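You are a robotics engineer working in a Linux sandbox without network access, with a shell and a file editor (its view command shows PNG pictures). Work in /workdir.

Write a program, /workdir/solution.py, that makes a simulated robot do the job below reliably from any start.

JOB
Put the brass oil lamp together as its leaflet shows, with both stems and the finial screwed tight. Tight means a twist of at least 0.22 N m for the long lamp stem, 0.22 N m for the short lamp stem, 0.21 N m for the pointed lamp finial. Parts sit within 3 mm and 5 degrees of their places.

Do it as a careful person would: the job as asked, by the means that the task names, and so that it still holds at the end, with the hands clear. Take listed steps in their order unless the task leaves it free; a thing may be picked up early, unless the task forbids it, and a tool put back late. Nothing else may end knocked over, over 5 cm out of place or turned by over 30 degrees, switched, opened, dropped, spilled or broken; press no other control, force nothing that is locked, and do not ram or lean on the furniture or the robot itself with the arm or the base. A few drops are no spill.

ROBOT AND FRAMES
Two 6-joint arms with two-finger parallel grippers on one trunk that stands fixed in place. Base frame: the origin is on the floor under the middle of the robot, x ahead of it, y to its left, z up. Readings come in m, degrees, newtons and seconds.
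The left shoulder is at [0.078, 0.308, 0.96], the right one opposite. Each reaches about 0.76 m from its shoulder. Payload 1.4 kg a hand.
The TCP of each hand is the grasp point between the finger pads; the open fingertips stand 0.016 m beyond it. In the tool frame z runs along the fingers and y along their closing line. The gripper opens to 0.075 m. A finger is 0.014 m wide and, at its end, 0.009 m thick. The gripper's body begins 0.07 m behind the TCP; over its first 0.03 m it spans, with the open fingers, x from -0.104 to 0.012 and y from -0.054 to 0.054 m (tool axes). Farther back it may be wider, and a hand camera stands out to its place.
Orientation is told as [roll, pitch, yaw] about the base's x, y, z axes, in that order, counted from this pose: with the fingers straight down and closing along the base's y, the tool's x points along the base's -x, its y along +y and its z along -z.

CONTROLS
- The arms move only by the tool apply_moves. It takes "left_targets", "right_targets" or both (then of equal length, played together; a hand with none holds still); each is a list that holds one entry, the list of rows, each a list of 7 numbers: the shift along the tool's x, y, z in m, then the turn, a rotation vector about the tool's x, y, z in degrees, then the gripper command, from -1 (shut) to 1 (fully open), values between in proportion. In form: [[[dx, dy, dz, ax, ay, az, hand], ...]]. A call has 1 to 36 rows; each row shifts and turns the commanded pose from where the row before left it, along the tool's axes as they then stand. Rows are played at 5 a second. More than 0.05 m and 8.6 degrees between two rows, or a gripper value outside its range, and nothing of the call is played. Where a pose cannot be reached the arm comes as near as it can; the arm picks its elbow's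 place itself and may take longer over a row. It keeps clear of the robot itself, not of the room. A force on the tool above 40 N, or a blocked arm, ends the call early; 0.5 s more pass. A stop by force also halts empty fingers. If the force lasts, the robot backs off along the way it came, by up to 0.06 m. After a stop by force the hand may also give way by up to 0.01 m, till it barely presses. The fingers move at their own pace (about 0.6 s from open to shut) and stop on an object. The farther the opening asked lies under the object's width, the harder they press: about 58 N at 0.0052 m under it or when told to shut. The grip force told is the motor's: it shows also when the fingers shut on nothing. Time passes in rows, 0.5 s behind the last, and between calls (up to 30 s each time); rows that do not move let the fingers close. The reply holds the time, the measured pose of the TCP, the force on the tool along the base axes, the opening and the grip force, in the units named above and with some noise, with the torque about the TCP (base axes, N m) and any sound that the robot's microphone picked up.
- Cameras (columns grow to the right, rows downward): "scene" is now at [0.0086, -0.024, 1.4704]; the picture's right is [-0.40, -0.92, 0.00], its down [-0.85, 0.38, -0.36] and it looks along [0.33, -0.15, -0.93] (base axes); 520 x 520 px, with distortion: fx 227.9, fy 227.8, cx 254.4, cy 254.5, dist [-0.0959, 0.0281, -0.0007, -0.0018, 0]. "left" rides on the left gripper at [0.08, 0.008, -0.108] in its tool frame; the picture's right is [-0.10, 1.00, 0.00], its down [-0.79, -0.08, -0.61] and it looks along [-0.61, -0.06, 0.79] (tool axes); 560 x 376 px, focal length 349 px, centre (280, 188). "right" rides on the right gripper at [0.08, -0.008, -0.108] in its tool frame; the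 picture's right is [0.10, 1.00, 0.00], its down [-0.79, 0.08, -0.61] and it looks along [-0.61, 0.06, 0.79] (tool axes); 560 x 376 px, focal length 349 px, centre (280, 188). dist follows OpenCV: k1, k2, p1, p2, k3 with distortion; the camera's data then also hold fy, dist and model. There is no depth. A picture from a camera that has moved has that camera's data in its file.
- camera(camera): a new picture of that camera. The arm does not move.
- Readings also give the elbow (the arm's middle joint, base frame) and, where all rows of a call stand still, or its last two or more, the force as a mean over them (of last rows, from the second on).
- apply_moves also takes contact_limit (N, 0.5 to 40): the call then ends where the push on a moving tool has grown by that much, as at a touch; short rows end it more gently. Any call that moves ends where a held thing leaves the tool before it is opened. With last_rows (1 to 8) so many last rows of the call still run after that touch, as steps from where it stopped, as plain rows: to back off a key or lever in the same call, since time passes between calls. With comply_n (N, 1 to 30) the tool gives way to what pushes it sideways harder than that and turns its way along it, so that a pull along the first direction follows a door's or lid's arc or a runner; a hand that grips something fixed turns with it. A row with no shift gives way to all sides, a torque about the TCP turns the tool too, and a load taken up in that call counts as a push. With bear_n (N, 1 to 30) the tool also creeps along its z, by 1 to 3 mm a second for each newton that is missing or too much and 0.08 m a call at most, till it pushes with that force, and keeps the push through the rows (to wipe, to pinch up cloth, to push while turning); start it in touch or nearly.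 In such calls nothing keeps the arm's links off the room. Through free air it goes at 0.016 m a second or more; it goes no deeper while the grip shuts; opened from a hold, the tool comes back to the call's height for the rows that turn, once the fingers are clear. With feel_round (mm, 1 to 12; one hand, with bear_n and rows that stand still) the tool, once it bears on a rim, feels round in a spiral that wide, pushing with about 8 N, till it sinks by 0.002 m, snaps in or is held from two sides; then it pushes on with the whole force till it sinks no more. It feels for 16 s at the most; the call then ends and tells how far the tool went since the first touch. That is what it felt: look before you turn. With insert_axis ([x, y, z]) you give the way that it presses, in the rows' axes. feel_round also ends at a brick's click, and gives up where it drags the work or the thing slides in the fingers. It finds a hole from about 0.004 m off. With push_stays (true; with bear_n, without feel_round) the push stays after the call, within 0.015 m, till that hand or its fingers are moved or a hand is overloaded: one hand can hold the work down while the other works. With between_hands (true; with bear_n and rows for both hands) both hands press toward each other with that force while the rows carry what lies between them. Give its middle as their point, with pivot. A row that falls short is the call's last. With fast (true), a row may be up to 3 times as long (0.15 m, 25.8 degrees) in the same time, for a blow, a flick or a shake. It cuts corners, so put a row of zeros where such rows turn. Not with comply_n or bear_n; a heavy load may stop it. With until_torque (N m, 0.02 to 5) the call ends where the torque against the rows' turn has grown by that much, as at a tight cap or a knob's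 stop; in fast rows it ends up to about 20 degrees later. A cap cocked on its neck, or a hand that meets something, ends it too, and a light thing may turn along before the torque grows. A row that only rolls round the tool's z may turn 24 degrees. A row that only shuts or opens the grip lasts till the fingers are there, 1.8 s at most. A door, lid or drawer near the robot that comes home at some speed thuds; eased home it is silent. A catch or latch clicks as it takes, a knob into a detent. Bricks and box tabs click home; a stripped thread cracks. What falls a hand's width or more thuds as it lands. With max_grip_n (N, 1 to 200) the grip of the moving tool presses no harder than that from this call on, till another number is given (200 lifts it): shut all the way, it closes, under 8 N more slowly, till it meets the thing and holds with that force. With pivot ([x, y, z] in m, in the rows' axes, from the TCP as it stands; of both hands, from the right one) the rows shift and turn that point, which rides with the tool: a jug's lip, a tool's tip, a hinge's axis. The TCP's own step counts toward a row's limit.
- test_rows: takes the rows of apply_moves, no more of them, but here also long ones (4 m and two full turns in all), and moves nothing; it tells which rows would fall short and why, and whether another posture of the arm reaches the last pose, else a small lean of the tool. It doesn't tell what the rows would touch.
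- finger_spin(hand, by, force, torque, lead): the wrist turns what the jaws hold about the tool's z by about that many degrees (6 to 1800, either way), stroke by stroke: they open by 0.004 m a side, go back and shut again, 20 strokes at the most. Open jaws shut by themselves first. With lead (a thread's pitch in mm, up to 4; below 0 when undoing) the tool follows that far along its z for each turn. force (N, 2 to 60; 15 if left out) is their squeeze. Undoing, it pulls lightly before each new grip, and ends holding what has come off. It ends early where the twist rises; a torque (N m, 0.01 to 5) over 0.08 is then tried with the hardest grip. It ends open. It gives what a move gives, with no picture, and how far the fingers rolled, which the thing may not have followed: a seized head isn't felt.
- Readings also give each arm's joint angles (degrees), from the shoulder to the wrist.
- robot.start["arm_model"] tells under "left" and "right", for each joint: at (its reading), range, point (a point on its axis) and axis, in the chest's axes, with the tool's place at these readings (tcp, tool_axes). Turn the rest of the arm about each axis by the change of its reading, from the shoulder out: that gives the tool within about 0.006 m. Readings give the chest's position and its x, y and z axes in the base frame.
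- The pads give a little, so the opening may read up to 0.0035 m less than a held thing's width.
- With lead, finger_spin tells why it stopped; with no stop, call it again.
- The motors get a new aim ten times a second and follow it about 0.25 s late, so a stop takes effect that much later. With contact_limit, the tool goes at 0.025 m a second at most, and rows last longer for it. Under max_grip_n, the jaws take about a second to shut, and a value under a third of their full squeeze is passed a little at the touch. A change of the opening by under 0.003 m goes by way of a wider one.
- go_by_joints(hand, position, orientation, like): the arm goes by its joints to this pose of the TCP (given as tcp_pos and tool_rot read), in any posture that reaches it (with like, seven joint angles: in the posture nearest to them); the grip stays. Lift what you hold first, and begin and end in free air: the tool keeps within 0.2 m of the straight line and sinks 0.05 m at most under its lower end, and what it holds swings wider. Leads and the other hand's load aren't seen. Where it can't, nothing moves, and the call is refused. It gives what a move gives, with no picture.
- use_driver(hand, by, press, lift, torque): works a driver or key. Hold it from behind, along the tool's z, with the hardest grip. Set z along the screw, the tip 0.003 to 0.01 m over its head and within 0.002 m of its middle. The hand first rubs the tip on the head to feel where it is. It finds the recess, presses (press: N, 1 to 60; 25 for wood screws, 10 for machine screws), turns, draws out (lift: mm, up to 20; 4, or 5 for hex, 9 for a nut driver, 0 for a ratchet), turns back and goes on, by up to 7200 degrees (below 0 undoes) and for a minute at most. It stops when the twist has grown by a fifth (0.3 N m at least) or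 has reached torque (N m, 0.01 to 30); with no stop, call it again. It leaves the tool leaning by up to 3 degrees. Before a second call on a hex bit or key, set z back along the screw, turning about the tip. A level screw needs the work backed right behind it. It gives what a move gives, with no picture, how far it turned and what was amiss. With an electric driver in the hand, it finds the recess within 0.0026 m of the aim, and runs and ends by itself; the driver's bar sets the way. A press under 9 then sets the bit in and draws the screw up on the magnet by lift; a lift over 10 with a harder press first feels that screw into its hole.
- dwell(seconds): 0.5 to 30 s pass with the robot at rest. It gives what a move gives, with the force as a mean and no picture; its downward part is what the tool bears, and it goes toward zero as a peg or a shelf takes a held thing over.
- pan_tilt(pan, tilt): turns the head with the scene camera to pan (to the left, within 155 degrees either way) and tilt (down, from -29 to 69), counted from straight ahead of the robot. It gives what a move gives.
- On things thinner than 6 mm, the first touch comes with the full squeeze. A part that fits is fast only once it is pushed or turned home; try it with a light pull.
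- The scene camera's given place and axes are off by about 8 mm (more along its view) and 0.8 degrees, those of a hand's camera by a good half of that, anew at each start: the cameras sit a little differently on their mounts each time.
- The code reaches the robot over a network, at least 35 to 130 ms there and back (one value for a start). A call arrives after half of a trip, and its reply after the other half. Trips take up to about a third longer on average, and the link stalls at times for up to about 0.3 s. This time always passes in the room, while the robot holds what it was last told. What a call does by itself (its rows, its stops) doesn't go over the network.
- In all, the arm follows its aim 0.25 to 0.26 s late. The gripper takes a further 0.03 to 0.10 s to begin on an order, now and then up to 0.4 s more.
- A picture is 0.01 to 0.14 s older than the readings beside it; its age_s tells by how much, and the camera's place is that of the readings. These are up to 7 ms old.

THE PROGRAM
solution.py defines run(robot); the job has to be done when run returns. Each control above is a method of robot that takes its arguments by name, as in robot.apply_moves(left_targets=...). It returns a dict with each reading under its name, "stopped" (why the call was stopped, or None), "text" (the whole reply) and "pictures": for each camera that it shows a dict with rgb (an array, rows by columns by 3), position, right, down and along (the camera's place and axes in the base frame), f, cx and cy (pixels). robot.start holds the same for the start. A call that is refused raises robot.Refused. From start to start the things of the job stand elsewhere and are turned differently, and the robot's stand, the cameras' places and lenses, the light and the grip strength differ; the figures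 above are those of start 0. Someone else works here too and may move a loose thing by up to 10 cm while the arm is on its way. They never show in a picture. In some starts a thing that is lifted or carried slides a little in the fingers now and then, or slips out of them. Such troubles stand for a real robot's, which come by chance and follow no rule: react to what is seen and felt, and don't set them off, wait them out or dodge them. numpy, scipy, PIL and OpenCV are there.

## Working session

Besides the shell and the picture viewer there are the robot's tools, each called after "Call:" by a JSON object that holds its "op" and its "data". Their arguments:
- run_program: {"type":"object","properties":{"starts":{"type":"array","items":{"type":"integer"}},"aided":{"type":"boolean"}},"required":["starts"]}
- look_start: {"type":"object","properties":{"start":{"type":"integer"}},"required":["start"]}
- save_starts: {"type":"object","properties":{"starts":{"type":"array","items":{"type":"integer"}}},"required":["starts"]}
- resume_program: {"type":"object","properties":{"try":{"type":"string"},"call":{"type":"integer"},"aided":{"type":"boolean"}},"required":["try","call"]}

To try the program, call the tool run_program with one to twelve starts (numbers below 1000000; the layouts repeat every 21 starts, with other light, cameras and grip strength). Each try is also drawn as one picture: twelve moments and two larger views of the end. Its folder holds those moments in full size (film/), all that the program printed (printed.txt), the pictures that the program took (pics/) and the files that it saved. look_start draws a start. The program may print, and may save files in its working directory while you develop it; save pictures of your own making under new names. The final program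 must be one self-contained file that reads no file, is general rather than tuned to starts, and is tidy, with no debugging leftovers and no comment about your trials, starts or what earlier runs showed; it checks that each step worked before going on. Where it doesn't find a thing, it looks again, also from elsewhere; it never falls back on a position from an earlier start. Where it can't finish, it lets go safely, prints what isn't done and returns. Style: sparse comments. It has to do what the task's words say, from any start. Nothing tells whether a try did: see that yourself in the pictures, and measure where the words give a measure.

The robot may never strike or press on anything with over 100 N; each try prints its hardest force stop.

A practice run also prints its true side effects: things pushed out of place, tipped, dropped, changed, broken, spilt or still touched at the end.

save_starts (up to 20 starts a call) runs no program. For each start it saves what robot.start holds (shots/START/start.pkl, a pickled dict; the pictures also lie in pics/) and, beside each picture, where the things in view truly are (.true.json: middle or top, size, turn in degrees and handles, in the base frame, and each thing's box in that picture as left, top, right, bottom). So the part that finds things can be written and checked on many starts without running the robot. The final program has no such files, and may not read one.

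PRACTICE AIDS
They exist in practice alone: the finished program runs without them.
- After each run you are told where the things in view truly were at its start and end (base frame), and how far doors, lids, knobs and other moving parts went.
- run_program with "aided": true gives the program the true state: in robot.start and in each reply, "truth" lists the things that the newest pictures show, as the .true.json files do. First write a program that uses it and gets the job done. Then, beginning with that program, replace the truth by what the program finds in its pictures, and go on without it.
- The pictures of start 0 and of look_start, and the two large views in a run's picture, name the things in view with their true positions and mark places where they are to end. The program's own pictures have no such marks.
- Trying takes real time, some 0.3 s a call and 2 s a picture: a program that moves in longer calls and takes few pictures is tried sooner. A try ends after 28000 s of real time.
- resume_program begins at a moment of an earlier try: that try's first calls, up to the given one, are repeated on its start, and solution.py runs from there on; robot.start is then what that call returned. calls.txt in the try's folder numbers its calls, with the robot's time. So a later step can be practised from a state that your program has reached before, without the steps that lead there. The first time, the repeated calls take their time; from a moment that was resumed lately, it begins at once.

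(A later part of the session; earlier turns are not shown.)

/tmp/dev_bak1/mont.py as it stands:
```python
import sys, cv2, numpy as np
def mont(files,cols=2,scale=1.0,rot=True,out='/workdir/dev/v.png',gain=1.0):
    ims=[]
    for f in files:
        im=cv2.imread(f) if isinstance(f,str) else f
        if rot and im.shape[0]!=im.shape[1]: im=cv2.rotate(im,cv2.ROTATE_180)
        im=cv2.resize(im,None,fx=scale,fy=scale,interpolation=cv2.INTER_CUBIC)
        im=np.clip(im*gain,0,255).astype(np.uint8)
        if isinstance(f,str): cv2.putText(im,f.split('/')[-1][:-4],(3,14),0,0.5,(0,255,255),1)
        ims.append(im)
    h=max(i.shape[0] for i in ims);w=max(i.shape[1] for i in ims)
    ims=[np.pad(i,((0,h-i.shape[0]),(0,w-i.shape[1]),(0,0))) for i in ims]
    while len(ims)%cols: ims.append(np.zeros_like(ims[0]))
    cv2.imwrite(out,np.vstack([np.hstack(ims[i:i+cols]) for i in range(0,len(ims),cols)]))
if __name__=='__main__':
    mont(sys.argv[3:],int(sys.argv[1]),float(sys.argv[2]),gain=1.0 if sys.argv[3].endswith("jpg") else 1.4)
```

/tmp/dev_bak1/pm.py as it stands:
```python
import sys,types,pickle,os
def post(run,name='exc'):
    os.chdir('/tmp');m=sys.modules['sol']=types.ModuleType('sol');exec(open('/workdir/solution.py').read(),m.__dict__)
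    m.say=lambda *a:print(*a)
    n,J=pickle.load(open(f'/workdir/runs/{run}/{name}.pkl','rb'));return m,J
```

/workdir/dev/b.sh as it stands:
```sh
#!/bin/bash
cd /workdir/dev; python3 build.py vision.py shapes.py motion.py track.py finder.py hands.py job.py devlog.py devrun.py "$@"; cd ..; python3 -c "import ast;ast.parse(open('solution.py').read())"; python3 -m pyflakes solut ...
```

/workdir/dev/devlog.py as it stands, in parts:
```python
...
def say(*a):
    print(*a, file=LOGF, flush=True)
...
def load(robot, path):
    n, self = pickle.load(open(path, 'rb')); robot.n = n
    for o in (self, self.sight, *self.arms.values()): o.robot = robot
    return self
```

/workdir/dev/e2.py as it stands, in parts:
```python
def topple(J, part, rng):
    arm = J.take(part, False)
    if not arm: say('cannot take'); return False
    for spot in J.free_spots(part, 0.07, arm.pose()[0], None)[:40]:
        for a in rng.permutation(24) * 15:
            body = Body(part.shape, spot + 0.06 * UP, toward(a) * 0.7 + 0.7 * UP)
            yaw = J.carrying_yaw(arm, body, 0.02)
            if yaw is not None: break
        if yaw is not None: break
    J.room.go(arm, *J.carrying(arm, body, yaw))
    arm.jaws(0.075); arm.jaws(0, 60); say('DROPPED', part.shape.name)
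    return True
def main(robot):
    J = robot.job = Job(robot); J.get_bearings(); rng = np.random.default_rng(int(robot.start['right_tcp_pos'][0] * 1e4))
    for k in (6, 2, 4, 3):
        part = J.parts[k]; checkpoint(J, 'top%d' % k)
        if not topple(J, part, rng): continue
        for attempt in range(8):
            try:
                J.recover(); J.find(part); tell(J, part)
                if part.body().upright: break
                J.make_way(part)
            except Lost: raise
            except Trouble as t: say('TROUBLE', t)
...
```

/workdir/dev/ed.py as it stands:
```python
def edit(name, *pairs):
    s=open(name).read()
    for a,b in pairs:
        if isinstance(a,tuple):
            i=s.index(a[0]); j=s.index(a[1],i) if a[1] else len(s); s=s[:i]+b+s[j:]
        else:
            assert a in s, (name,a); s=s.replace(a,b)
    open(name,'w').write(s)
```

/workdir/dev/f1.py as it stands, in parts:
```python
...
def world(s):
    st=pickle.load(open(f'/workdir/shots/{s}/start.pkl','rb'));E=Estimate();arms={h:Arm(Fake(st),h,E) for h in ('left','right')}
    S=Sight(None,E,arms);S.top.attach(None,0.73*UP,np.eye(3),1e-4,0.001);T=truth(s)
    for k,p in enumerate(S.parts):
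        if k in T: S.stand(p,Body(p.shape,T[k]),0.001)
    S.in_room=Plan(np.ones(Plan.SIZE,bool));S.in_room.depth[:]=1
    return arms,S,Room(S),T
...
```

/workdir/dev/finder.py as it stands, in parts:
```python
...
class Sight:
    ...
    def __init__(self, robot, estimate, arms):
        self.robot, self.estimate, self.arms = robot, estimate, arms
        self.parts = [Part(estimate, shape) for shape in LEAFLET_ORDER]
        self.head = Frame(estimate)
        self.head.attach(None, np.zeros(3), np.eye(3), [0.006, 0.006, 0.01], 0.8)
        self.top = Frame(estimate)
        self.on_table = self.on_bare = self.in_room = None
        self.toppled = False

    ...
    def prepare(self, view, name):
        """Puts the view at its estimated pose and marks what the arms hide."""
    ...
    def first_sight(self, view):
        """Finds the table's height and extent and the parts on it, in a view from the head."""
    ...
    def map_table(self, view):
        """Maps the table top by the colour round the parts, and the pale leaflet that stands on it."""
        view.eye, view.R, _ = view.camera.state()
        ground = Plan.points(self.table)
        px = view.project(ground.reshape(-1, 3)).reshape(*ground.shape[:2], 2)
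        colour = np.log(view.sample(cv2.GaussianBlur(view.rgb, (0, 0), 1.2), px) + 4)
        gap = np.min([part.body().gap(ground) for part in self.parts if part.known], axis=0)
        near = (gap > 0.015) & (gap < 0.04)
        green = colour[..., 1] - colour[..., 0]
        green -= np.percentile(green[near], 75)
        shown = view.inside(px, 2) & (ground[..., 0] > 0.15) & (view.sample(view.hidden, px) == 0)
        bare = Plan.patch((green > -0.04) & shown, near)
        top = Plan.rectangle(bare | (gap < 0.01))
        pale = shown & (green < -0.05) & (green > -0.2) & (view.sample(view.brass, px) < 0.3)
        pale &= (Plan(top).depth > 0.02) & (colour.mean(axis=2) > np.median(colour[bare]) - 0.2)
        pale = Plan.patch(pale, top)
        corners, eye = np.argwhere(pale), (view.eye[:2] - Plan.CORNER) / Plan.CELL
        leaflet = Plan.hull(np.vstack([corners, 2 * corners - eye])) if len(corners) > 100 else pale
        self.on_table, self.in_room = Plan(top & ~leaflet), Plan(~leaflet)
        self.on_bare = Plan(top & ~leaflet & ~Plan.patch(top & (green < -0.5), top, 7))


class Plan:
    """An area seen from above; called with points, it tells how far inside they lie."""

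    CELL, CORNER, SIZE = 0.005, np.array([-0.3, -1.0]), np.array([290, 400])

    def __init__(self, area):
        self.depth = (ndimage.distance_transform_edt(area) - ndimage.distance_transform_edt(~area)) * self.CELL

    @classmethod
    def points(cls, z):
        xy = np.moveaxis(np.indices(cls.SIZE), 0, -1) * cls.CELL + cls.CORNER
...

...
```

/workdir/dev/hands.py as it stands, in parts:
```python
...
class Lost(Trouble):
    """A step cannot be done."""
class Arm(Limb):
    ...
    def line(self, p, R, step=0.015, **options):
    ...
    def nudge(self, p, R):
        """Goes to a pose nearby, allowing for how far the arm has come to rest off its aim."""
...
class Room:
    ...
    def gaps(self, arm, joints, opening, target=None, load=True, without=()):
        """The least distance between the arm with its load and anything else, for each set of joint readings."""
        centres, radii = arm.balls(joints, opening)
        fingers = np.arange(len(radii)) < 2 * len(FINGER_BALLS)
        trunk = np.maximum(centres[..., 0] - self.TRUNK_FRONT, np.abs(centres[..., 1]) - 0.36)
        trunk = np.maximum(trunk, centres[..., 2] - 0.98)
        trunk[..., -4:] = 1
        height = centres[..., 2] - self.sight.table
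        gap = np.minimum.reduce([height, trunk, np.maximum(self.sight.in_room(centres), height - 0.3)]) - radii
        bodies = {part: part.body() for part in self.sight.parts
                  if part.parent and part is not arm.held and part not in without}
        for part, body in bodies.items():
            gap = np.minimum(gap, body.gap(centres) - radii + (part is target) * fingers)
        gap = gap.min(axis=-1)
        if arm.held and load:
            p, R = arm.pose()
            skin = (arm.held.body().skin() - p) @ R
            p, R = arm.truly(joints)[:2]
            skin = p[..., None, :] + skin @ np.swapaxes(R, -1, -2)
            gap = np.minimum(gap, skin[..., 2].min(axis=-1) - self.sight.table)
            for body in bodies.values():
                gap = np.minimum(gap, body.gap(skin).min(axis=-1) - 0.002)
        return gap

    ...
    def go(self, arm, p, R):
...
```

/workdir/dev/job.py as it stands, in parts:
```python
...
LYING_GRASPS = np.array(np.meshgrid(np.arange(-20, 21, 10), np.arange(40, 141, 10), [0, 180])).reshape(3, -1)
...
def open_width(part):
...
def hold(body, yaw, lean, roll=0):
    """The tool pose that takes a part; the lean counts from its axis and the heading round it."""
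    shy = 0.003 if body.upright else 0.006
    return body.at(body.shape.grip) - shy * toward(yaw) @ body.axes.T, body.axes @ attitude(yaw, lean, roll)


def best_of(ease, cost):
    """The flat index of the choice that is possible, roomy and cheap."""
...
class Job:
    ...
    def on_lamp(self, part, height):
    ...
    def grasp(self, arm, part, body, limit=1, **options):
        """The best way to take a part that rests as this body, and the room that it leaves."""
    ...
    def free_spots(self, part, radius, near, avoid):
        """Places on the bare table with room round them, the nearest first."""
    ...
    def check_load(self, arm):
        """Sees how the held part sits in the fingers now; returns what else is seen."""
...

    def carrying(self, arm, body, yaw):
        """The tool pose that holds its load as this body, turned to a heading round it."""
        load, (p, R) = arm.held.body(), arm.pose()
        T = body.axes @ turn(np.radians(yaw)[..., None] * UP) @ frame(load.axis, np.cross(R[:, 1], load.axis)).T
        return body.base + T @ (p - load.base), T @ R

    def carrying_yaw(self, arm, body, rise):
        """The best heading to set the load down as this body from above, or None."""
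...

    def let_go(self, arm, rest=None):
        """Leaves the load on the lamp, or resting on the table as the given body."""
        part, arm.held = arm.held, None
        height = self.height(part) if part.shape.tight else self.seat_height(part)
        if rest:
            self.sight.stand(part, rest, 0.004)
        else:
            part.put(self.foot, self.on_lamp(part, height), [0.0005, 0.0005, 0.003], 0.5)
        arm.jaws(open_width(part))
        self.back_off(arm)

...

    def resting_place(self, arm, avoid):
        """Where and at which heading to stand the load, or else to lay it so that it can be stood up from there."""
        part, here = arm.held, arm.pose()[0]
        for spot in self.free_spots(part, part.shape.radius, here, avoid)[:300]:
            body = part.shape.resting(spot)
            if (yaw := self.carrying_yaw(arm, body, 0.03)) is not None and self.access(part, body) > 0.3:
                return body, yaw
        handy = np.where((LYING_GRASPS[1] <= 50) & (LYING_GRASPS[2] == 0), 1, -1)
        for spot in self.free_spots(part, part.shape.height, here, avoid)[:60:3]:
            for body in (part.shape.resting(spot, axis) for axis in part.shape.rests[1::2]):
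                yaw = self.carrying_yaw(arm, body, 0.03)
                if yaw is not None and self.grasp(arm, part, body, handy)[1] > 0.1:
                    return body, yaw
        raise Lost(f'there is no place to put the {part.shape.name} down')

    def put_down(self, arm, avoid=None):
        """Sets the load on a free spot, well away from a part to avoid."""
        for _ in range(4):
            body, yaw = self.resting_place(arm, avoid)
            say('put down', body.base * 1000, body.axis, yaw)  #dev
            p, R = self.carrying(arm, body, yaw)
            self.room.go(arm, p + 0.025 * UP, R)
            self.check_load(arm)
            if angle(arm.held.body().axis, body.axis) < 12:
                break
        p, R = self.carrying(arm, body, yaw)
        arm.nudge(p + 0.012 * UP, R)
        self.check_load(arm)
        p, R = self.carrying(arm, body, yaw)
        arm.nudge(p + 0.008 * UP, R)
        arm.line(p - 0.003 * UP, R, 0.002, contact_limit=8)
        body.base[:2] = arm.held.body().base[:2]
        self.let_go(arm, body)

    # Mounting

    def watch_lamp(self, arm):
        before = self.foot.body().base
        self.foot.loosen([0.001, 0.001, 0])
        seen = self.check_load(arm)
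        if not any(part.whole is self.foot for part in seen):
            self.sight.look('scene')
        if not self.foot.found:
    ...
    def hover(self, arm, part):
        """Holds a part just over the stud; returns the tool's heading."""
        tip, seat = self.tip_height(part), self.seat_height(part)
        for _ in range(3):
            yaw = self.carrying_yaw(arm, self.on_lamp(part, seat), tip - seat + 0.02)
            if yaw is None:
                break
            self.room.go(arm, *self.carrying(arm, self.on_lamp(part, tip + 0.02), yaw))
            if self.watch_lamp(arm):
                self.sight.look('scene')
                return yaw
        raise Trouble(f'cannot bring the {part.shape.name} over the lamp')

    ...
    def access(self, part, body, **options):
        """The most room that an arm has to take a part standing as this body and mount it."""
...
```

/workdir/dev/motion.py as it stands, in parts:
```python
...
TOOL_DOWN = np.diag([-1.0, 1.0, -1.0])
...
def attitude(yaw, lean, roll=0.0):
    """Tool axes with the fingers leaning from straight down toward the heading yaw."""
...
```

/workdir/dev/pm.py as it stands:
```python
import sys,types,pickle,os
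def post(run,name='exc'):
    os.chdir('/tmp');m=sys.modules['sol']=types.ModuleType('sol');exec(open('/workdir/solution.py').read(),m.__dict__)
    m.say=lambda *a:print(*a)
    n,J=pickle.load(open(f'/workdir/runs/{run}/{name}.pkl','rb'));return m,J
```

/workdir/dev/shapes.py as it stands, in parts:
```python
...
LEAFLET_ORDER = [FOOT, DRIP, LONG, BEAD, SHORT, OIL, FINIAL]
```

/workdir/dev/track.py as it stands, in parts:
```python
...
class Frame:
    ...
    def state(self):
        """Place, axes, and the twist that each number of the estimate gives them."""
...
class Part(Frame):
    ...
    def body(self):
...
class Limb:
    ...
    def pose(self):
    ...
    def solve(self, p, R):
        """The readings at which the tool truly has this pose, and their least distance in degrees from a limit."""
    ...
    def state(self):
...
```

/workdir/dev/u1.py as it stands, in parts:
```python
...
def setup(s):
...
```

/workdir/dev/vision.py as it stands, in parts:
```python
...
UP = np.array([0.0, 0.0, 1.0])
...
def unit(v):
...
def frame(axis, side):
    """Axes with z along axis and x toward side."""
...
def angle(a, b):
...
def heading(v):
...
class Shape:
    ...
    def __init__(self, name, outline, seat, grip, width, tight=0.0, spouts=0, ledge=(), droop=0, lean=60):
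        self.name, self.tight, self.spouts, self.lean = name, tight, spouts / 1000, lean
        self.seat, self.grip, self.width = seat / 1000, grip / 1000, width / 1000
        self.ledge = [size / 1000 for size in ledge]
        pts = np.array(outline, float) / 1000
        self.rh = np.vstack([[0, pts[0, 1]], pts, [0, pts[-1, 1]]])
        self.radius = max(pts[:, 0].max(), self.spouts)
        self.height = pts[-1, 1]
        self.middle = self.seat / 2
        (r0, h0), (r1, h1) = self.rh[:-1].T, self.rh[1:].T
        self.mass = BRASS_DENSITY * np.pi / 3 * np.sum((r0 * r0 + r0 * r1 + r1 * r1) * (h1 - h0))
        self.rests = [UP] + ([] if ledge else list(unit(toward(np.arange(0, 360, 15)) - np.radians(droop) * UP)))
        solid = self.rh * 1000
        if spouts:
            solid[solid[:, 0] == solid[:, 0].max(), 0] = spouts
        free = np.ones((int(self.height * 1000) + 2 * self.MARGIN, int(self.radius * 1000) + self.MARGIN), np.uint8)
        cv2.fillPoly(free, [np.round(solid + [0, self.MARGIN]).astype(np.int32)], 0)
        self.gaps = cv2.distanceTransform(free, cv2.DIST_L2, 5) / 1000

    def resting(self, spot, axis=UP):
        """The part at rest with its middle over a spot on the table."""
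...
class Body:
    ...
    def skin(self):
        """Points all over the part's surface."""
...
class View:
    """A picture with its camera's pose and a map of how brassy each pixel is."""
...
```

Call:
{"op": "run_program", "data": {"starts": [0], "aided": true}}

```text
start 0: the program ran to its end; ended at 120 s after 59 calls; force stops 0; side effects: none; picture: runs/023_start0/film.png
truly, at the start (base frame, m): lamp foot middle [0.428, -0.098, 0.773], turned -47.0 degrees; round drip dish middle [0.667, -0.116, 0.744], turned -44.0 degrees; ribbed lamp bead middle [0.567, 0.025, 0.745], turned 0.0 degrees; spouted oil dish middle [0.574, -0.291, 0.745], turned -67.0 degrees; long lamp stem middle [0.349, 0.032, 0.79], turned 133.0 degrees; short lamp stem middle [0.3, -0.039, 0.777], turned -137.0 degrees; pointed lamp finial middle [0.468, -0.249, 0.762], turned 125.0 degrees; red sweet box tuck flap middle [0.271, 0.49, 0.731], turned to -0.0 degrees (shut 90.0, open 0.0); red sweet box lid middle [0.21, 0.429, 0.731], turned to -0.0 degrees (shut 90.0, open 0.0); red sweet box right lid wing middle [0.285, 0.354, 0.731], turned to 0.0 degrees (shut 90.0, open 0.0); red sweet box back wall middle [0.146, 0.365, 0.731], turned to -0.0 degrees (shut 90.0, open 0.0); red sweet box right back ear middle [0.227, 0.282, 0.731], turned to 0.0 degrees (shut 90.0, open 0.0); red sweet box right outer wall middle [0.17, 0.211, 0.731], turned to -0.0 degrees (shut 90.0, open 0.0); red sweet box right wall top middle [0.196, 0.186, 0.731], turned to 0.0 degrees (shut 90.0, open 0.0); red sweet box right inner wall middle [0.221, 0.161, 0.731], turned to 0.0 degrees (shut 90.0, open 0.0); red sweet box left inner wall middle [-0.058, 0.44, 0.731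], turned to 0.0 degrees (shut 90.0, open 0.0)
truly, at the end (base frame, m): lamp foot middle [0.428, -0.098, 0.773], turned -47.0 degrees; round drip dish middle [0.667, -0.116, 0.744], turned -44.0 degrees; ribbed lamp bead middle [0.567, 0.025, 0.745], turned 0.0 degrees; spouted oil dish middle [0.574, -0.291, 0.745], turned -67.0 degrees; long lamp stem middle [0.349, 0.032, 0.79], turned 133.0 degrees; short lamp stem middle [0.3, -0.039, 0.777], turned -137.0 degrees; pointed lamp finial middle [0.431, 0.169, 0.744], turned -137.0 degrees; red sweet box right inner wall middle [0.221, 0.161, 0.731], turned to 0.0 degrees (shut 90.0, open 0.0); red sweet box right wall top middle [0.196, 0.186, 0.731], turned to 0.0 degrees (shut 90.0, open 0.0); red sweet box right outer wall middle [0.17, 0.211, 0.731], turned to -0.0 degrees (shut 90.0, open 0.0); red sweet box right back ear middle [0.227, 0.282, 0.731], turned to 0.0 degrees (shut 90.0, open 0.0); red sweet box right lid wing middle [0.285, 0.354, 0.731], turned to 0.0 degrees (shut 90.0, open 0.0); red sweet box back wall middle [0.146, 0.365, 0.731], turned to -0.0 degrees (shut 90.0, open 0.0); leaflet middle [0.682, 0.131, 0.863], turned -46.0 degrees; red sweet box lid middle [0.21, 0.429, 0.731], turned to -0.0 degrees (shut 90.0, open 0.0); red sweet box tuck flap middle [0.271, 0.49, 0.731], turned to -0.0 degrees (shut 90.0, open 0.0)
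truly, parts that move: red sweet box tuck flap turns from 90 (shut) to 0 (open) degrees: -0 at the start, -0 to -0 on the way, -0 at the end; red sweet box lid turns from 90 (shut) to 0 (open) degrees: -0 at the start, -0 to -0 on the way, -0 at the end; red sweet box right lid wing turns from 90 (shut) to 0 (open) degrees: 0 at the start, 0 to 0 on the way, 0 at the end; red sweet box back wall turns from 90 (shut) to 0 (open) degrees: -0 at the start, -0 to -0 on the way, -0 at the end; red sweet box right back ear turns from 90 (shut) to 0 (open) degrees: 0 at the start, 0 to 0 on the way, 0 at the end; red sweet box right outer wall turns from 90 (shut) to 0 (open) degrees: -0 at the start, -0 to -0 on the way, -0 at the end; red sweet box right wall top turns from 90 (shut) to 0 (open) degrees: 0 at the start, 0 to 0 on the way, 0 at the end; red sweet box right inner wall turns from 90 (shut) to 0 (open) degrees: 0 at the start, 0 to 0 on the way, 0 at the end
EXC Lost('the finial is out of reach')
```

```bash
cd /workdir/runs/023_start0; tail -n +14 log.txt | cut -c1-220
```

```text
      oil dish mid [ 574.7 -280.7  750.5] tilt [-0.  0.] True true ([0.574, -0.291, 0.745], -67.0, 0)
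      finial mid [ 464.6 -242.   767.5] tilt [-0. -0.] True true ([0.468, -0.249, 0.762], 125.0, 0)
CHECKPOINT top6 19
pick finial right 0 (np.int64(25),)
[22] look right [ 0.1  0.4 -0.2] [ 0.  -0.   0.1] lamp 0.84/125 drip 0.72/96 bead 0.82/48 oil  0.82/73 fini 0.80/132 
[24] look right [0.  0.9 0.2] [ 0.  -0.1  0.2] lamp 0.74/116 drip 0.62/88 bead 0.76/27 oil  0.80/69 fini 0.79/174 
[26] look right [-0.1  0.5  0. ] [ 0.  -0.1  0.2] lamp 0.60/90 drip 0.70/83 oil  0.76/75 fini 0.83/222 
[27] shut t=55 tcp [ 462.9 -242.2  754.7] aim- [-1.3 -0.   0.5] [ 0.1 -0.  -0. ] F [-1.2  0.6  3.2] M [-0.01, -0.01, 0.01] op 31.0 g 58.1
      in hand [-2.2  0.   0.5] lean 24.9 side -0.1 op 31.0
[29] look right [ 0.1  1.  -0.1] [-0.   0.   0.1] lamp 0.77/105 drip 0.65/85 bead 0.85/15 oil  0.84/64 fini 0.80/151 
      in hand [-1.8 -0.1  0.4] lean 24.4 side -0.1 op 31.0
DROPPED finial
[36] look scene [-0.4 -0.3 -0.9] [ 0.  -0.1  0. ] lamp 0.80/46 drip 0.84/17 long 0.80/35 shor 0.91/27 fini 0.90/16 ['FRESH finial']
      finial mid [422.  173.8 750.1] tilt [-39.5  41.3] True true ([0.431, 0.169, 0.744], -137.0, 93)
[37] look scene [-0.1 -0.  -0.4] [ 0. -0.  0.] lamp 0.81/44 drip 0.85/17 long 0.79/37 shor 0.88/27 fini 0.92/16 
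[39] look right [ 0.2  0.9 -0.3] [-0.2 -0.1 -0. ] lamp 0.90/28 long 0.86/110 bead 0.74/66 fini 0.84/68 
[41] look right [ 0.3 -0.   0.3] [-0.  -0.1 -0.2] drip 0.76/124 long 0.81/15 bead 0.88/51 fini 0.83/122 
[42] look scene [ 0.4  0.3 -0.2] [-0.   0.  -0.1] drip 0.78/80 long 0.67/7 bead 0.63/12 shor 0.84/15 oil  0.84/27 
      finial mid [421.5 174.9 750.1] tilt [-41.7  39.1] True true ([0.431, 0.169, 0.744], -137.0, 93)
[45] look left [-5.  -2.4  2.2] [-2.4 -2.9  0.1] lamp 0.86/175 drip 0.84/111 long 0.93/109 shor 0.92/106 oil  0.69/57 fini 0.85/70 
[47] look left [ 1.9 -1.   0. ] [ 0.2 -0.2 -0.6] lamp 0.83/171 drip 0.84/131 long 0.92/124 bead 0.88/62 shor 0.86/127 oil  0.66/52 
[49] look left [ 0.8  0.8 -0.4] [0.1 0.4 0. ] lamp 0.95/118 drip 0.89/111 long 0.94/93 bead 0.85/70 fini 0.86/74 
[51] look left [-2.1 -1.5  0.2] [ 0.2 -0.  -0.2] lamp 0.82/277 drip 0.66/97 long 0.91/22 bead 0.77/31 shor 0.80/82 oil  0.80/49 
[53] look left [-0.2 -1.7  0.5] [-0.3  0.1 -0.3] lamp 0.87/133 drip 0.71/62 long 0.81/149 bead 0.70/31 shor 0.80/61 oil  0.78/62 fini 0.84/116 
[55] look left [-0.  -0.1 -0.3] [-0.  -0.  -0.1] lamp 0.88/186 drip 0.87/168 bead 0.89/43 oil  0.84/85 
[57] look left [ 0.4 -1.4 -0.6] [-0.  -0.  -0.1] lamp 0.80/208 drip 0.74/85 long 0.94/150 bead 0.83/74 shor 0.97/8 oil  0.81/15 
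[59] look left [ 0.6  0.3 -0.1] [-0.1 -0.   0.2] lamp 0.85/187 drip 0.80/66 long 0.91/151 bead 0.90/62 shor 0.91/72 oil  0.77/52 fini 0.82/92 
EXC Lost('the finial is out of reach') [('run', 1764), ('main', 1790), ('make_way', 1624)]
CHECKPOINT exc 59
```

View /workdir/runs/023_start0/film.png

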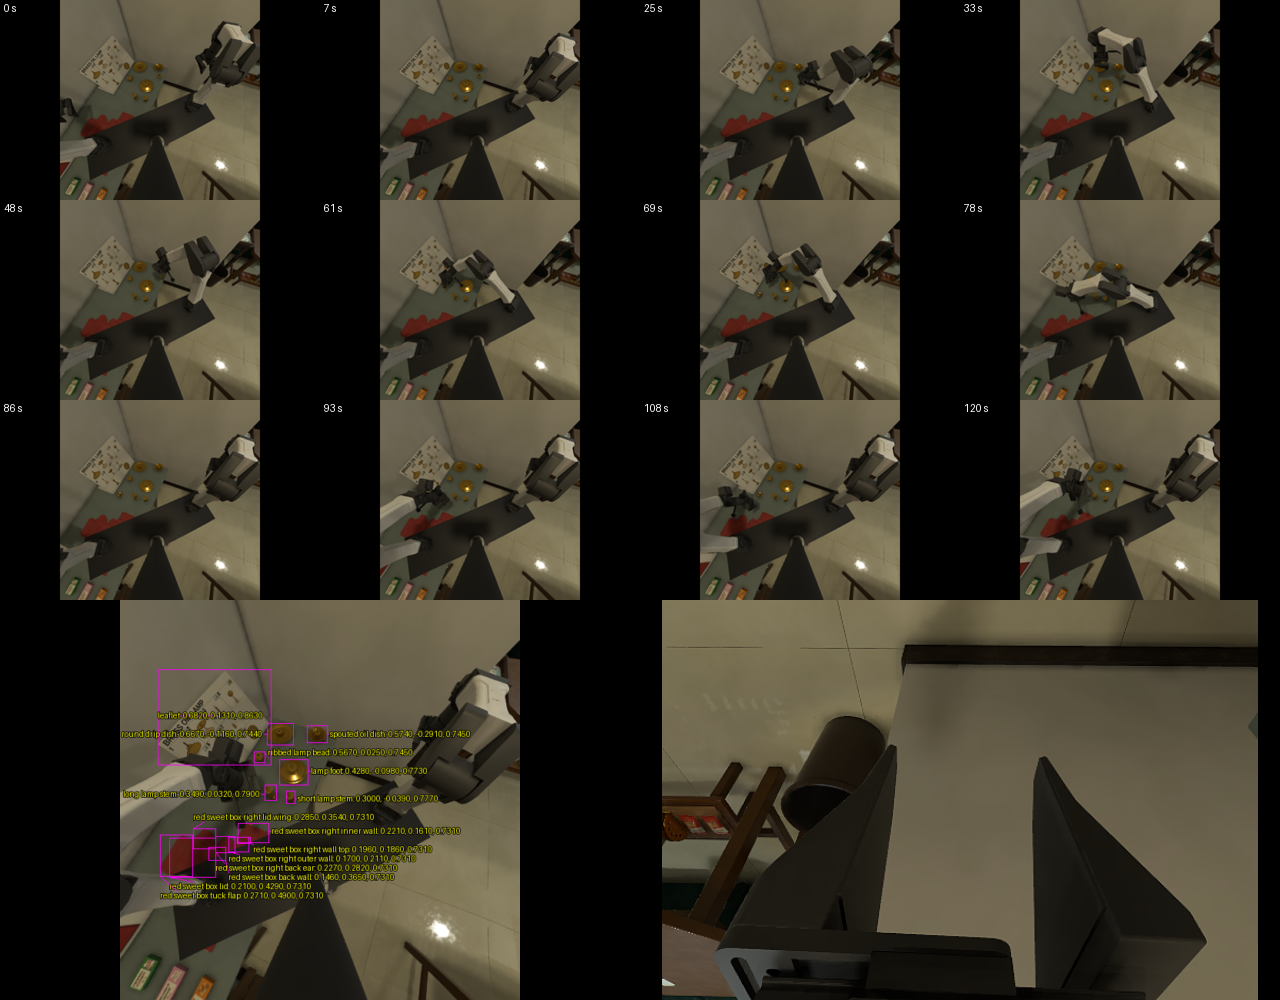

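```bash
cd /workdir/dev; cat > g1.py <<'EOF'
from pm import *
import numpy as np
m,J=post(sys.argv[1]);part=J.parts[int(sys.argv[2])];body=part.body();print(body.base,body.axis,J.sight.table)
for arm in J.arms.values():
    p,R=m.hold(body,*m.LYING_GRASPS)
    out=[]
    for sh in (0,0.03*m.UP,-0.04*R[...,2],-0.09*R[...,2]):
        j,sl=arm.solve(p+sh,R);g=J.room.gaps(arm,j,m.open_width(part),part,load=False);out+=[sl,g*1000]
    out=np.array(out).T
    for w,o,jj in zip(m.LYING_GRASPS.T,out,arm.solve(p,R)[0]):
        if w[0]==0: print(arm.name,w,o,np.degrees(jj).round())
EOF
python3 g1.py 023_start0 6
```

```text
[0.5 0.1 0.7] [-0.7  0.7 -0.1] 0.7332889058517438
left [ 0 40  0] [-38.8 -21.9 -38.8   8.1 -35.2   1.6 -29.1  31.1] [  -7.   54.  129.  -48.  -28. -157.]
left [  0  40 180] [37.3 -3.9 36.9 -3.9 30.4 12.  23.6 46.2] [-12.  37. 124. -28. -24.  19.]
left [ 0 50  0] [-35.6  -1.3 -35.6  12.2 -32.5  21.  -27.7  41. ] [  -8.   45.  128.  -28.  -23. -154.]
left [  0  50 180] [44.7 -3.9 45.1 -3.9 39.1 -3.9 34.1 22. ] [-14.  34. 117.  -8. -19.  21.]
left [ 0 60  0] [-34.    5.2 -34.    8.6 -31.7  20.  -28.2  31.9] [ -10.   38.  123.   -8.  -17. -152.]
left [  0  60 180] [ 53.9 -11.7  54.8 -11.7  49.8 -10.8  46.6   0. ] [-17.  35. 107.   9. -14.  22.]
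left [ 0 70  0] [-33.6   3.8 -33.6   3.8 -32.1  13.  -29.9  25.4] [ -12.   35.  116.   10.  -11. -152.]
left [  0  70 180] [ 64.7 -11.7  65.9 -11.7  62.  -11.7  60.7 -15. ] [-18.  38.  97.  26.  -9.  23.]
left [ 0 80  0] [-34.2 -13.1 -34.2 -13.1 -33.4  -9.6 -32.3   0. ] [ -15.   36.  108.   28.   -6. -152.]
left [  0  80 180] [ 60.  -11.7  54.9 -11.7  54.5 -11.7  46.6 -11.7] [-20.  44.  84.  42.  -5.  22.]
left [ 0 90  0] [-35.6 -15.  -35.6 -15.  -35.4 -15.  -35.1 -15. ] [ -17.   38.   97.   44.   -1. -154.]
left [  0  90 180] [ 44.2 -15.   39.5 -15.   38.3 -15.   30.  -15. ] [-22.  51.  70.  58.  -1.  21.]
left [  0 100   0] [-37.6 -15.  -37.6 -15.  -37.8 -11.7 -38.1 -11.7] [ -19.   43.   85.   60.    3. -156.]
left [  0 100 180] [ 27.7 -15.   23.4 -15.   20.9 -15.   10.9 -11.7] [-23.  61.  54.  74.   3.  20.]
left [  0 110   0] [-40.  -11.7 -39.9 -11.7 -40.5 -13.1 -41.2 -15. ] [ -20.   50.   72.   76.    7. -158.]
left [  0 110 180] [  8.6 -11.7   4.5 -11.7  -2.6 -11.7 -16.7 -11.7] [-24.  74.  31.  93.   6.  18.]
left [  0 120   0] [-42.7 -11.7 -42.6 -11.7 -43.4 -15.  -44.2 -11.7] [ -22.   60.   55.   92.   10. -161.]
left [  0 120 180] [-15.9  -4.6 -17.8  -4.6 -33.1  -0.9 -57.7   6.1] [-25.  91.   0. 116.   9.  16.]
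left [  0 130   0] [-45.6  -8.  -45.5  -8.  -46.3  -8.  -47.2   2.4] [ -23.   72.   33.  112.   13. -164.]
left [  0 130 180] [-48.    6.1 -46.7   6.1 -69.2  13.2 -98.4  20.2] [-26.  94.   0. 123.  11.  14.]
left [  0 140   0] [-48.6  -4.6 -48.6  -4.6 -49.3   6.1 -78.5  16.6] [ -24.   91.    0.  136.   15. -167.]
left [  0 140 180] [ -77.     3.6  -74.1   16.6 -101.9   17.  -135.1   30.7] [-26.  97.   0. 130.  13.  12.]
right [ 0 40  0] [-125.5   -9.  -122.5   -9.  -137.7   -5.  -155.5    2.5] [ 66.  97.  -1. 107. -48. -62.]
right [  0  40 180] [ -99.6   -0.4 -100.     4.2 -112.6    4.5 -131.5   19.3] [ 61.  90.  -1. 108. -50. 111.]
right [ 0 50  0] [-109.3   -1.  -107.7   -4.  -119.2   -1.  -134.7    2.5] [ 65.  94.  -1. 102. -39. -68.]
right [  0  50 180] [ -85.     4.4  -86.5   15.2  -95.6   17.8 -111.9   27.3] [ 59.  88.  -1. 103. -41. 104.]
right [ 0 60  0] [ -95.5    8.5  -95.2    7.  -103.4   12.  -116.5   10.5] [ 63.  92.  -1.  98. -31. -73.]
right [  0  60 180] [-74.    2.2 -76.1  24.  -82.2  25.4 -96.   33.5] [ 56.  87.  -1.  99. -32.  99.]
right [ 0 70  0] [ -83.8    4.9  -84.6   17.   -89.9   19.4 -101.    19.9] [ 61.  90.  -1.  96. -21. -77.]
right [  0  70 180] [-65.9   1.2 -68.5  20.2 -72.3  27.1 -83.9  39.5] [ 53.  86.  -1.  96. -22.  95.]
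right [ 0 80  0] [-74.1   2.8 -75.7  23.4 -78.8  25.8 -88.4  27.3] [ 59.  88.  -1.  94. -12. -80.]
right [  0  80 180] [-60.6   1.1 -63.4  13.2 -65.5  16.6 -75.4  27.3] [ 50.  86.  -1.  94. -12.  92.]
right [ 0 90  0] [-66.5   2.  -68.7  27.6 -70.3  30.  -78.8  34.5] [ 56.  87.  -1.  93.  -2. -83.]
right [  0  90 180] [-57.9   1.8 -60.5   9.5 -61.8   9.5 -70.5  20.2] [48. 86. -1. 93. -2. 89.]
right [  0 100   0] [-61.    1.5 -63.6  13.2 -64.4  16.6 -72.5  20.2] [ 53.  86.  -1.  93.   8. -85.]
right [  0 100 180] [-57.7   2.5 -59.9   6.1 -61.2   9.2 -69.3  14.1] [45. 87. -1. 93.  8. 86.]
right [  0 110   0] [-57.8   1.3 -60.6  13.2 -61.4   9.5 -69.7  16.6] [ 50.  86.  -1.  92.  18. -88.]
right [  0 110 180] [-60.    2.4 -61.5   2.4 -63.5   6.1 -71.7  13.2] [42. 89. -1. 92. 18. 83.]
right [  0 120   0] [-57.1   1.9 -59.7   9.5 -61.5   9.5 -70.7  14.1] [ 48.  86.  -1.  93.  28. -91.]
right [  0 120 180] [-64.7   5.3 -65.3   9.5 -68.9  13.2 -77.9  20.2] [40. 90. -1. 93. 28. 80.]
right [  0 130   0] [-59.1   3.2 -61.3   9.2 -64.9   9.5 -75.7  20.2] [ 45.  87.  -1.  94.  38. -94.]
right [  0 130 180] [-71.8   8.4 -71.3  16.6 -77.3  19.2 -87.7  22.7] [38. 93. -1. 93. 37. 77.]
right [  0 140   0] [-64.3   5.3 -65.8   9.5 -72.1  16.6 -85.3  27. ] [ 42.  89.  -1.  95.  48. -99.]
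right [  0 140 180] [ -81.5    1.1  -79.8   12.4  -88.9   10.  -101.4   10.5] [36. 95. -1. 95. 47. 73.]
```

```bash
cd /workdir/dev; cat > g2.py <<'EOF'
from pm import *
import numpy as np, cv2
m,J=post(sys.argv[1]);S=J.sight
im=np.dstack([(S.in_room.depth>0)*120,(S.on_table.depth>0)*120,(S.on_bare.depth>0)*120]).astype(np.uint8)
im=cv2.resize(im,None,fx=2,fy=2,interpolation=cv2.INTER_NEAREST)
for p in J.parts:
    for q in p.body().skin():
        c=(q[:2]-m.Plan.CORNER)/m.Plan.CELL*2; im[int(c[0]),int(c[1])]=(0,200,255)
cv2.imwrite('/tmp/plan.png',im[::-1,::-1])
EOF
python3 g2.py 023_start0; python3 mont.py 2 1 /tmp/plan.png ../runs/023_start0/d041.jpg ../runs/023_start0/d053.jpg ../runs/023_start0/d042.jpg; python3 -c "
import json
for s in range(21):
    for t in json.load(open(f'/workdir/shots/{s}/pics/000_scene.true.json'))['things']:
        if t['name']=='leaflet': print(s,{k:v for k,v in t.items() if k not in('name','box')})
" | cut -c1-220 | head -8
```

```text
2 {'centre': [0.687, 0.15, 0.863], 'size': [0.42, 0.193, 0.265], 'yaw': -44.0, 'tilt': 0, 'foot_top_z': [0.73, 0.995]}
7 {'centre': [0.661, 0.301, 0.863], 'size': [0.42, 0.193, 0.265], 'yaw': -41.0, 'tilt': 0, 'foot_top_z': [0.73, 0.995]}
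10 {'centre': [0.708, 0.112, 0.863], 'size': [0.42, 0.193, 0.265], 'yaw': -44.0, 'tilt': 0, 'foot_top_z': [0.73, 0.995]}
11 {'centre': [0.719, 0.237, 0.863], 'size': [0.42, 0.193, 0.265], 'yaw': -47.0, 'tilt': 0, 'foot_top_z': [0.73, 0.995]}
18 {'centre': [0.651, 0.173, 0.863], 'size': [0.42, 0.193, 0.265], 'yaw': -42.0, 'tilt': 0, 'foot_top_z': [0.73, 0.995]}
```

View /workdir/dev/v.png

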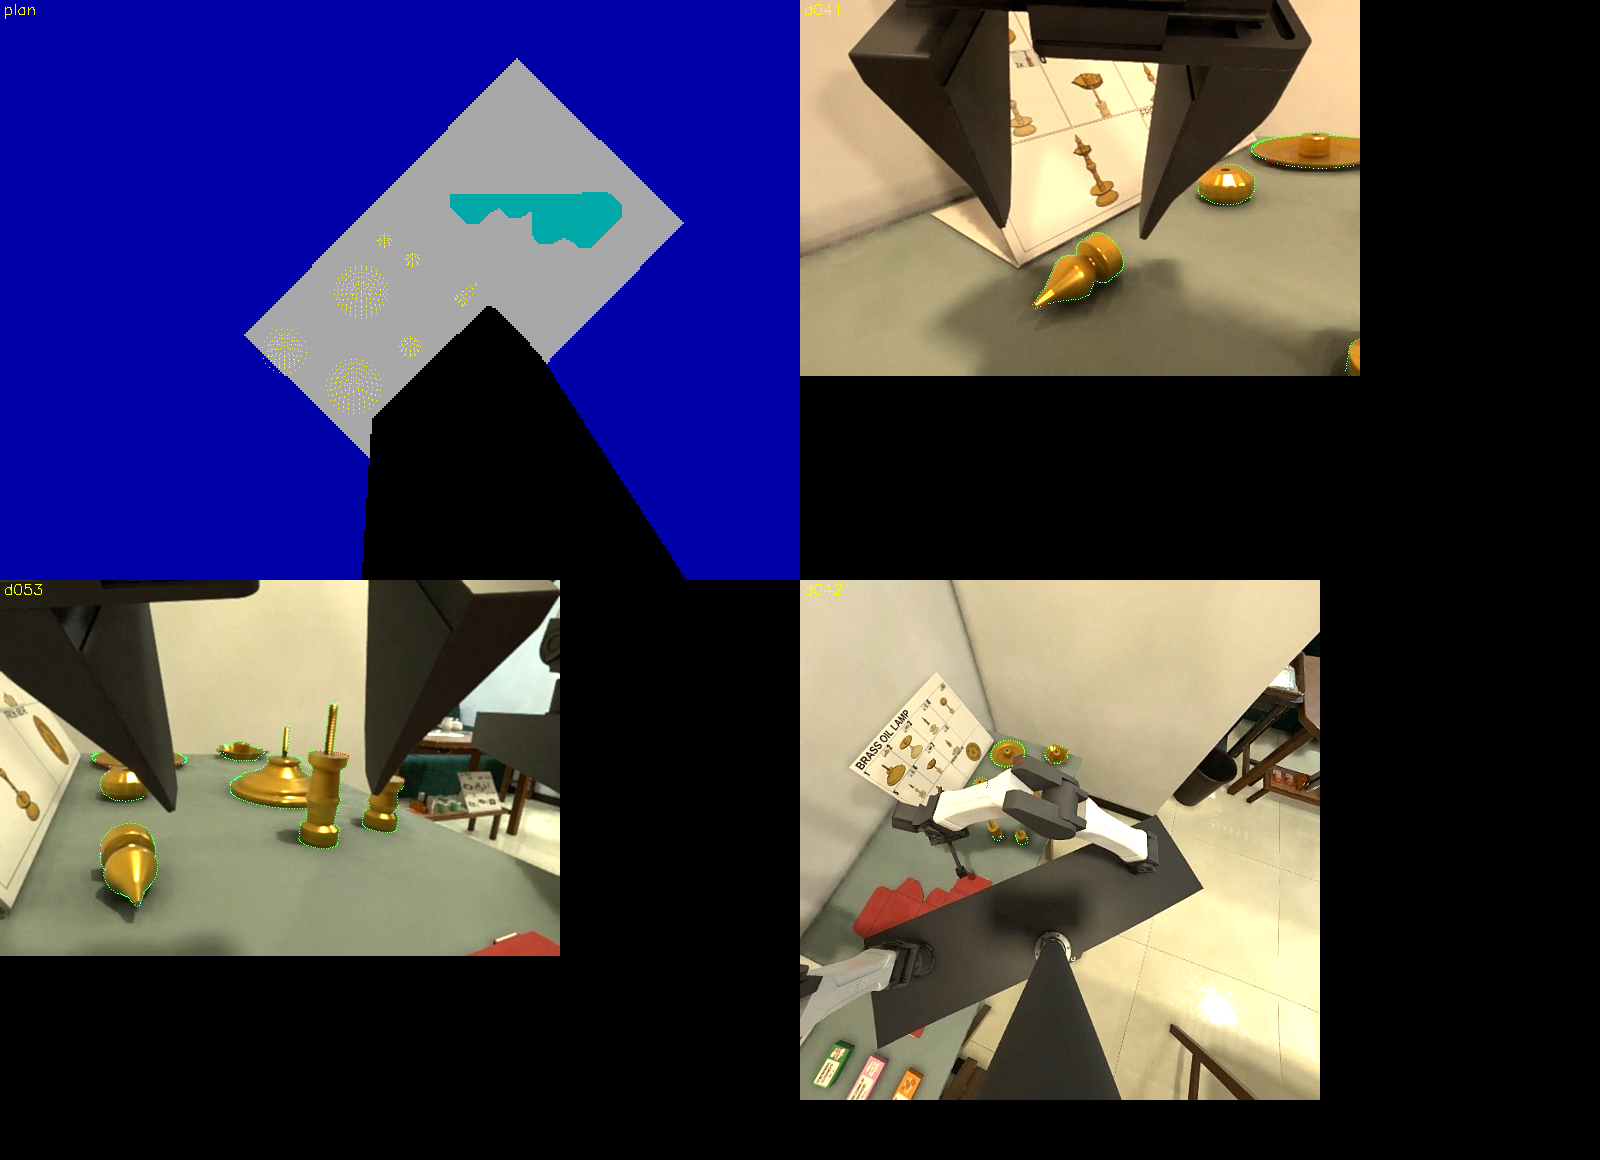

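```bash
cd /workdir/dev; cat > /tmp/e.py <<'EOF'
import sys; sys.path.insert(0,'/workdir/dev')
from ed import edit
edit('finder.py',
 ("        self.on_table = self.on_bare = self.in_room = None\n","        self.on_table = self.on_bare = self.off_leaflet = self.leaflet_lean = None\n"),
 ("        self.on_table, self.in_room = Plan(top & ~leaflet), Plan(~leaflet)\n",
  "        self.on_table, self.off_leaflet = Plan(top & ~leaflet), Plan(~leaflet)\n        front = unit([np.mean(slope[near]) for slope in np.gradient(self.off_leaflet.depth)] + [0])\n        self.leaflet_lean = -0.3 * front\n"),
 ("\n\nclass Plan:", '''
    def leaflet_gap(self, points):
        height = points[..., 2] - self.table
        return np.maximum(self.off_leaflet(points - np.minimum(height, 0.25)[..., None] * self.leaflet_lean), height - 0.3)


class Plan:'''))
edit('hands.py',
 ("        height = centres[..., 2] - self.sight.table\n        gap = np.minimum.reduce([height, trunk, np.maximum(self.sight.in_room(centres), height - 0.3)]) - radii\n",
  "        gap = np.minimum.reduce([centres[..., 2] - self.sight.table, trunk, self.sight.leaflet_gap(centres)]) - radii\n"),
 ("            gap = np.minimum(gap, skin[..., 2].min(axis=-1) - self.sight.table)\n","            gap = np.minimum(gap, np.minimum(skin[..., 2] - self.sight.table, self.sight.leaflet_gap(skin)).min(axis=-1))\n"))
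edit('vision.py',
 ("        self.rests = [UP]","        self.wobble = 0.4 * np.degrees(np.arctan2(pts[0, 0], self.middle))\n        self.rests = [UP]"))
edit('job.py',
 ("shy = 0.003 if body.upright else 0.006","shy = 0.003 if body.upright else 0.0075"),
 (("    def carrying(self, arm, body, yaw):","    def let_go("),'''    def carrying(self, arm, body, yaw, tilt=0):
        """The tool pose that holds its load as this body, turned to a heading round it and tilted that way."""
        load, (p, R) = arm.held.body(), arm.pose()
        T = body.axes @ attitude(yaw, tilt) @ TOOL_DOWN @ frame(load.axis, np.cross(R[:, 1], load.axis)).T
        return body.base + T @ (p - load.base), T @ R

    def carrying_way(self, arm, body, rise, wobble=0):
        """The best heading and tilt to set the load down as this body from above, or None."""
        yaw, tilt = np.meshgrid(np.arange(-180, 180, 5), np.unique(np.linspace(-wobble, wobble, 5)))
        p, R = self.carrying(arm, body, yaw, tilt)
        ease = self.ease(arm, arm.held, p, R, (0, rise * UP, -0.05 * R[..., 2]))
        best = best_of(ease, np.abs(arm.solve(p, R)[0][..., 4:]).sum(axis=-1) / 2.3 + np.abs(tilt) / 12)
        return (yaw.flat[best], tilt.flat[best]) if ease.flat[best] > 0 else None

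'''),
 (("    def resting_place(self","    # Mounting"),'''    def resting_place(self, arm, avoid):
        """Where and how to stand the load, or else to lay it so that it can be stood up from there."""
        part, shape, here = arm.held, arm.held.shape, arm.pose()[0]
        for spot in self.free_spots(part, shape.radius, here, avoid)[:300]:
            body = shape.resting(spot)
            if (way := self.carrying_way(arm, body, 0.03, shape.wobble)) and self.access(part, body) > 0.3:
                return body, way
        handy = np.where((LYING_GRASPS[1] <= 60) & (LYING_GRASPS[2] == 0), 1, -1)
        for spot in self.free_spots(part, 0.7 * shape.height, here, avoid)[:90:3]:
            for body in (shape.resting(spot, axis) for axis in shape.rests[1::2]):
                if (way := self.carrying_way(arm, body, 0.03)) and self.grasp(arm, part, body, handy)[1] > 0.1:
                    return body, way
        raise Lost(f'there is no place to put the {shape.name} down')

    def put_down(self, arm, avoid=None):
        """Sets the load on a free spot, well away from a part to avoid."""
        for _ in range(4):
            body, way = self.resting_place(arm, avoid)
            say('put down', body.base * 1000, body.axis, way)  #dev
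            p, R = self.carrying(arm, body, *way)
            self.room.go(arm, p + 0.028 * UP, R)
            self.check_load(arm)
            if angle(self.carrying(arm, body, *way)[1][:, 2], R[:, 2]) < 10:
                break
        p, R = self.carrying(arm, body, *way)
        arm.nudge(p + 0.014 * UP, R)
        self.check_load(arm)
        p, R = self.carrying(arm, body, *way)
        arm.nudge(p + 0.01 * UP, R)
        arm.line(p - 0.003 * UP, R, 0.002, contact_limit=8)
        state(self, 'set down', arm)  #dev
        body.base[:2] = arm.held.body().base[:2]
        self.let_go(arm, body)

'''),
 ('''            yaw = self.carrying_yaw(arm, self.on_lamp(part, seat), tip - seat + 0.02)
            if yaw is None:
                break
''','''            if not (way := self.carrying_way(arm, self.on_lamp(part, seat), tip - seat + 0.02)):
                break
            yaw = way[0]
'''))
edit('e2.py',("yaw = J.carrying_yaw(arm, body, 0.02)","yaw = J.carrying_way(arm, body, 0.02)"),("J.carrying(arm, body, yaw)","J.carrying(arm, body, *yaw)"))
edit('f1.py',("S.in_room=Plan(np.ones(Plan.SIZE,bool));S.in_room.depth[:]=1","S.off_leaflet=Plan(np.ones(Plan.SIZE,bool));S.off_leaflet.depth[:]=1;S.leaflet_lean=np.zeros(3)"))
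edit('f2.py',("S.in_room","S.off_leaflet"))
edit('g2.py',("S.in_room","S.off_leaflet"))
EOF
python3 /tmp/e.py && ./b.sh e2.py; python3 - <<'EOF'
import sys; sys.path.insert(0,'/workdir/dev')
from u1 import *
print([(s.name,round(s.wobble)) for s in LEAFLET_ORDER])
print(attitude(30,0)@TOOL_DOWN, attitude(0,10)@TOOL_DOWN)
for s in range(0,21,2):
    st,E,arms,S=setup(s)
    v=S.prepare(View(st['pictures']['scene']),'scene')
    if S.first_sight(v): print(s,heading(S.leaflet_lean).round(),end='; ')
EOF
```

```text
[('lamp foot', 28), ('drip dish', 29), ('long stem', 10), ('bead', 19), ('short stem', 13), ('oil dish', 26), ('finial', 11)]
[[ 0.87 -0.5   0.  ]
 [ 0.5   0.87  0.  ]
 [ 0.    0.    1.  ]] [[ 0.98  0.   -0.17]
 [ 0.    1.    0.  ]
 [ 0.17  0.    0.98]]
0 50.0; 2 50.0; 4 48.0; 6 23.0; 8 43.0; 10 37.0; 12 -180.0; 14 50.0; 16 52.0; 18 36.0; 20 1.0; 
```

```bash
cd /workdir/dev; cat > /tmp/e.py <<'EOF'
import sys; sys.path.insert(0,'/workdir/dev')
from ed import edit
edit('finder.py',
 (("        front = unit([np.mean(slope","        self.on_bare"),'''        before = top & (np.abs(self.off_leaflet.depth - 0.04) < 0.02)
        self.leaflet_lean = np.zeros(3)
        if before.any():
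            self.leaflet_lean[:2] = -0.3 * unit([np.median(slope[before]) for slope in np.gradient(self.off_leaflet.depth)])
'''))
EOF
python3 /tmp/e.py && ./b.sh e2.py; python3 - <<'EOF'
import sys; sys.path.insert(0,'/workdir/dev')
from u1 import *
ims=[]
for s in range(0,21):
    st,E,arms,S=setup(s)
    v=S.prepare(View(st['pictures']['scene']),'scene')
    if S.first_sight(v):
        print(s,heading(S.leaflet_lean).round(),end='; ')
        if s in (6,12,20):
            im=np.dstack([(S.off_leaflet.depth>0)*120,(S.on_table.depth>0)*120,(S.on_bare.depth>0)*120]).astype(np.uint8)
            cv2.imwrite(f'/tmp/p{s}.png',im[::-1,::-1])
EOF
python3 mont.py 3 0.8 /tmp/p6.png /tmp/p12.png /tmp/p20.png ../shots/{6,12,20}/pics/000_scene.png
```

```text
0 45.0; 1 45.0; 2 45.0; 3 45.0; 4 45.0; 5 45.0; 6 79.0; 7 45.0; 8 45.0; 9 -180.0; 10 51.0; 11 45.0; 12 -180.0; 13 45.0; 14 45.0; 15 -180.0; 16 45.0; 17 0.0; 18 47.0; 19 45.0; 20 -0.0; 
```

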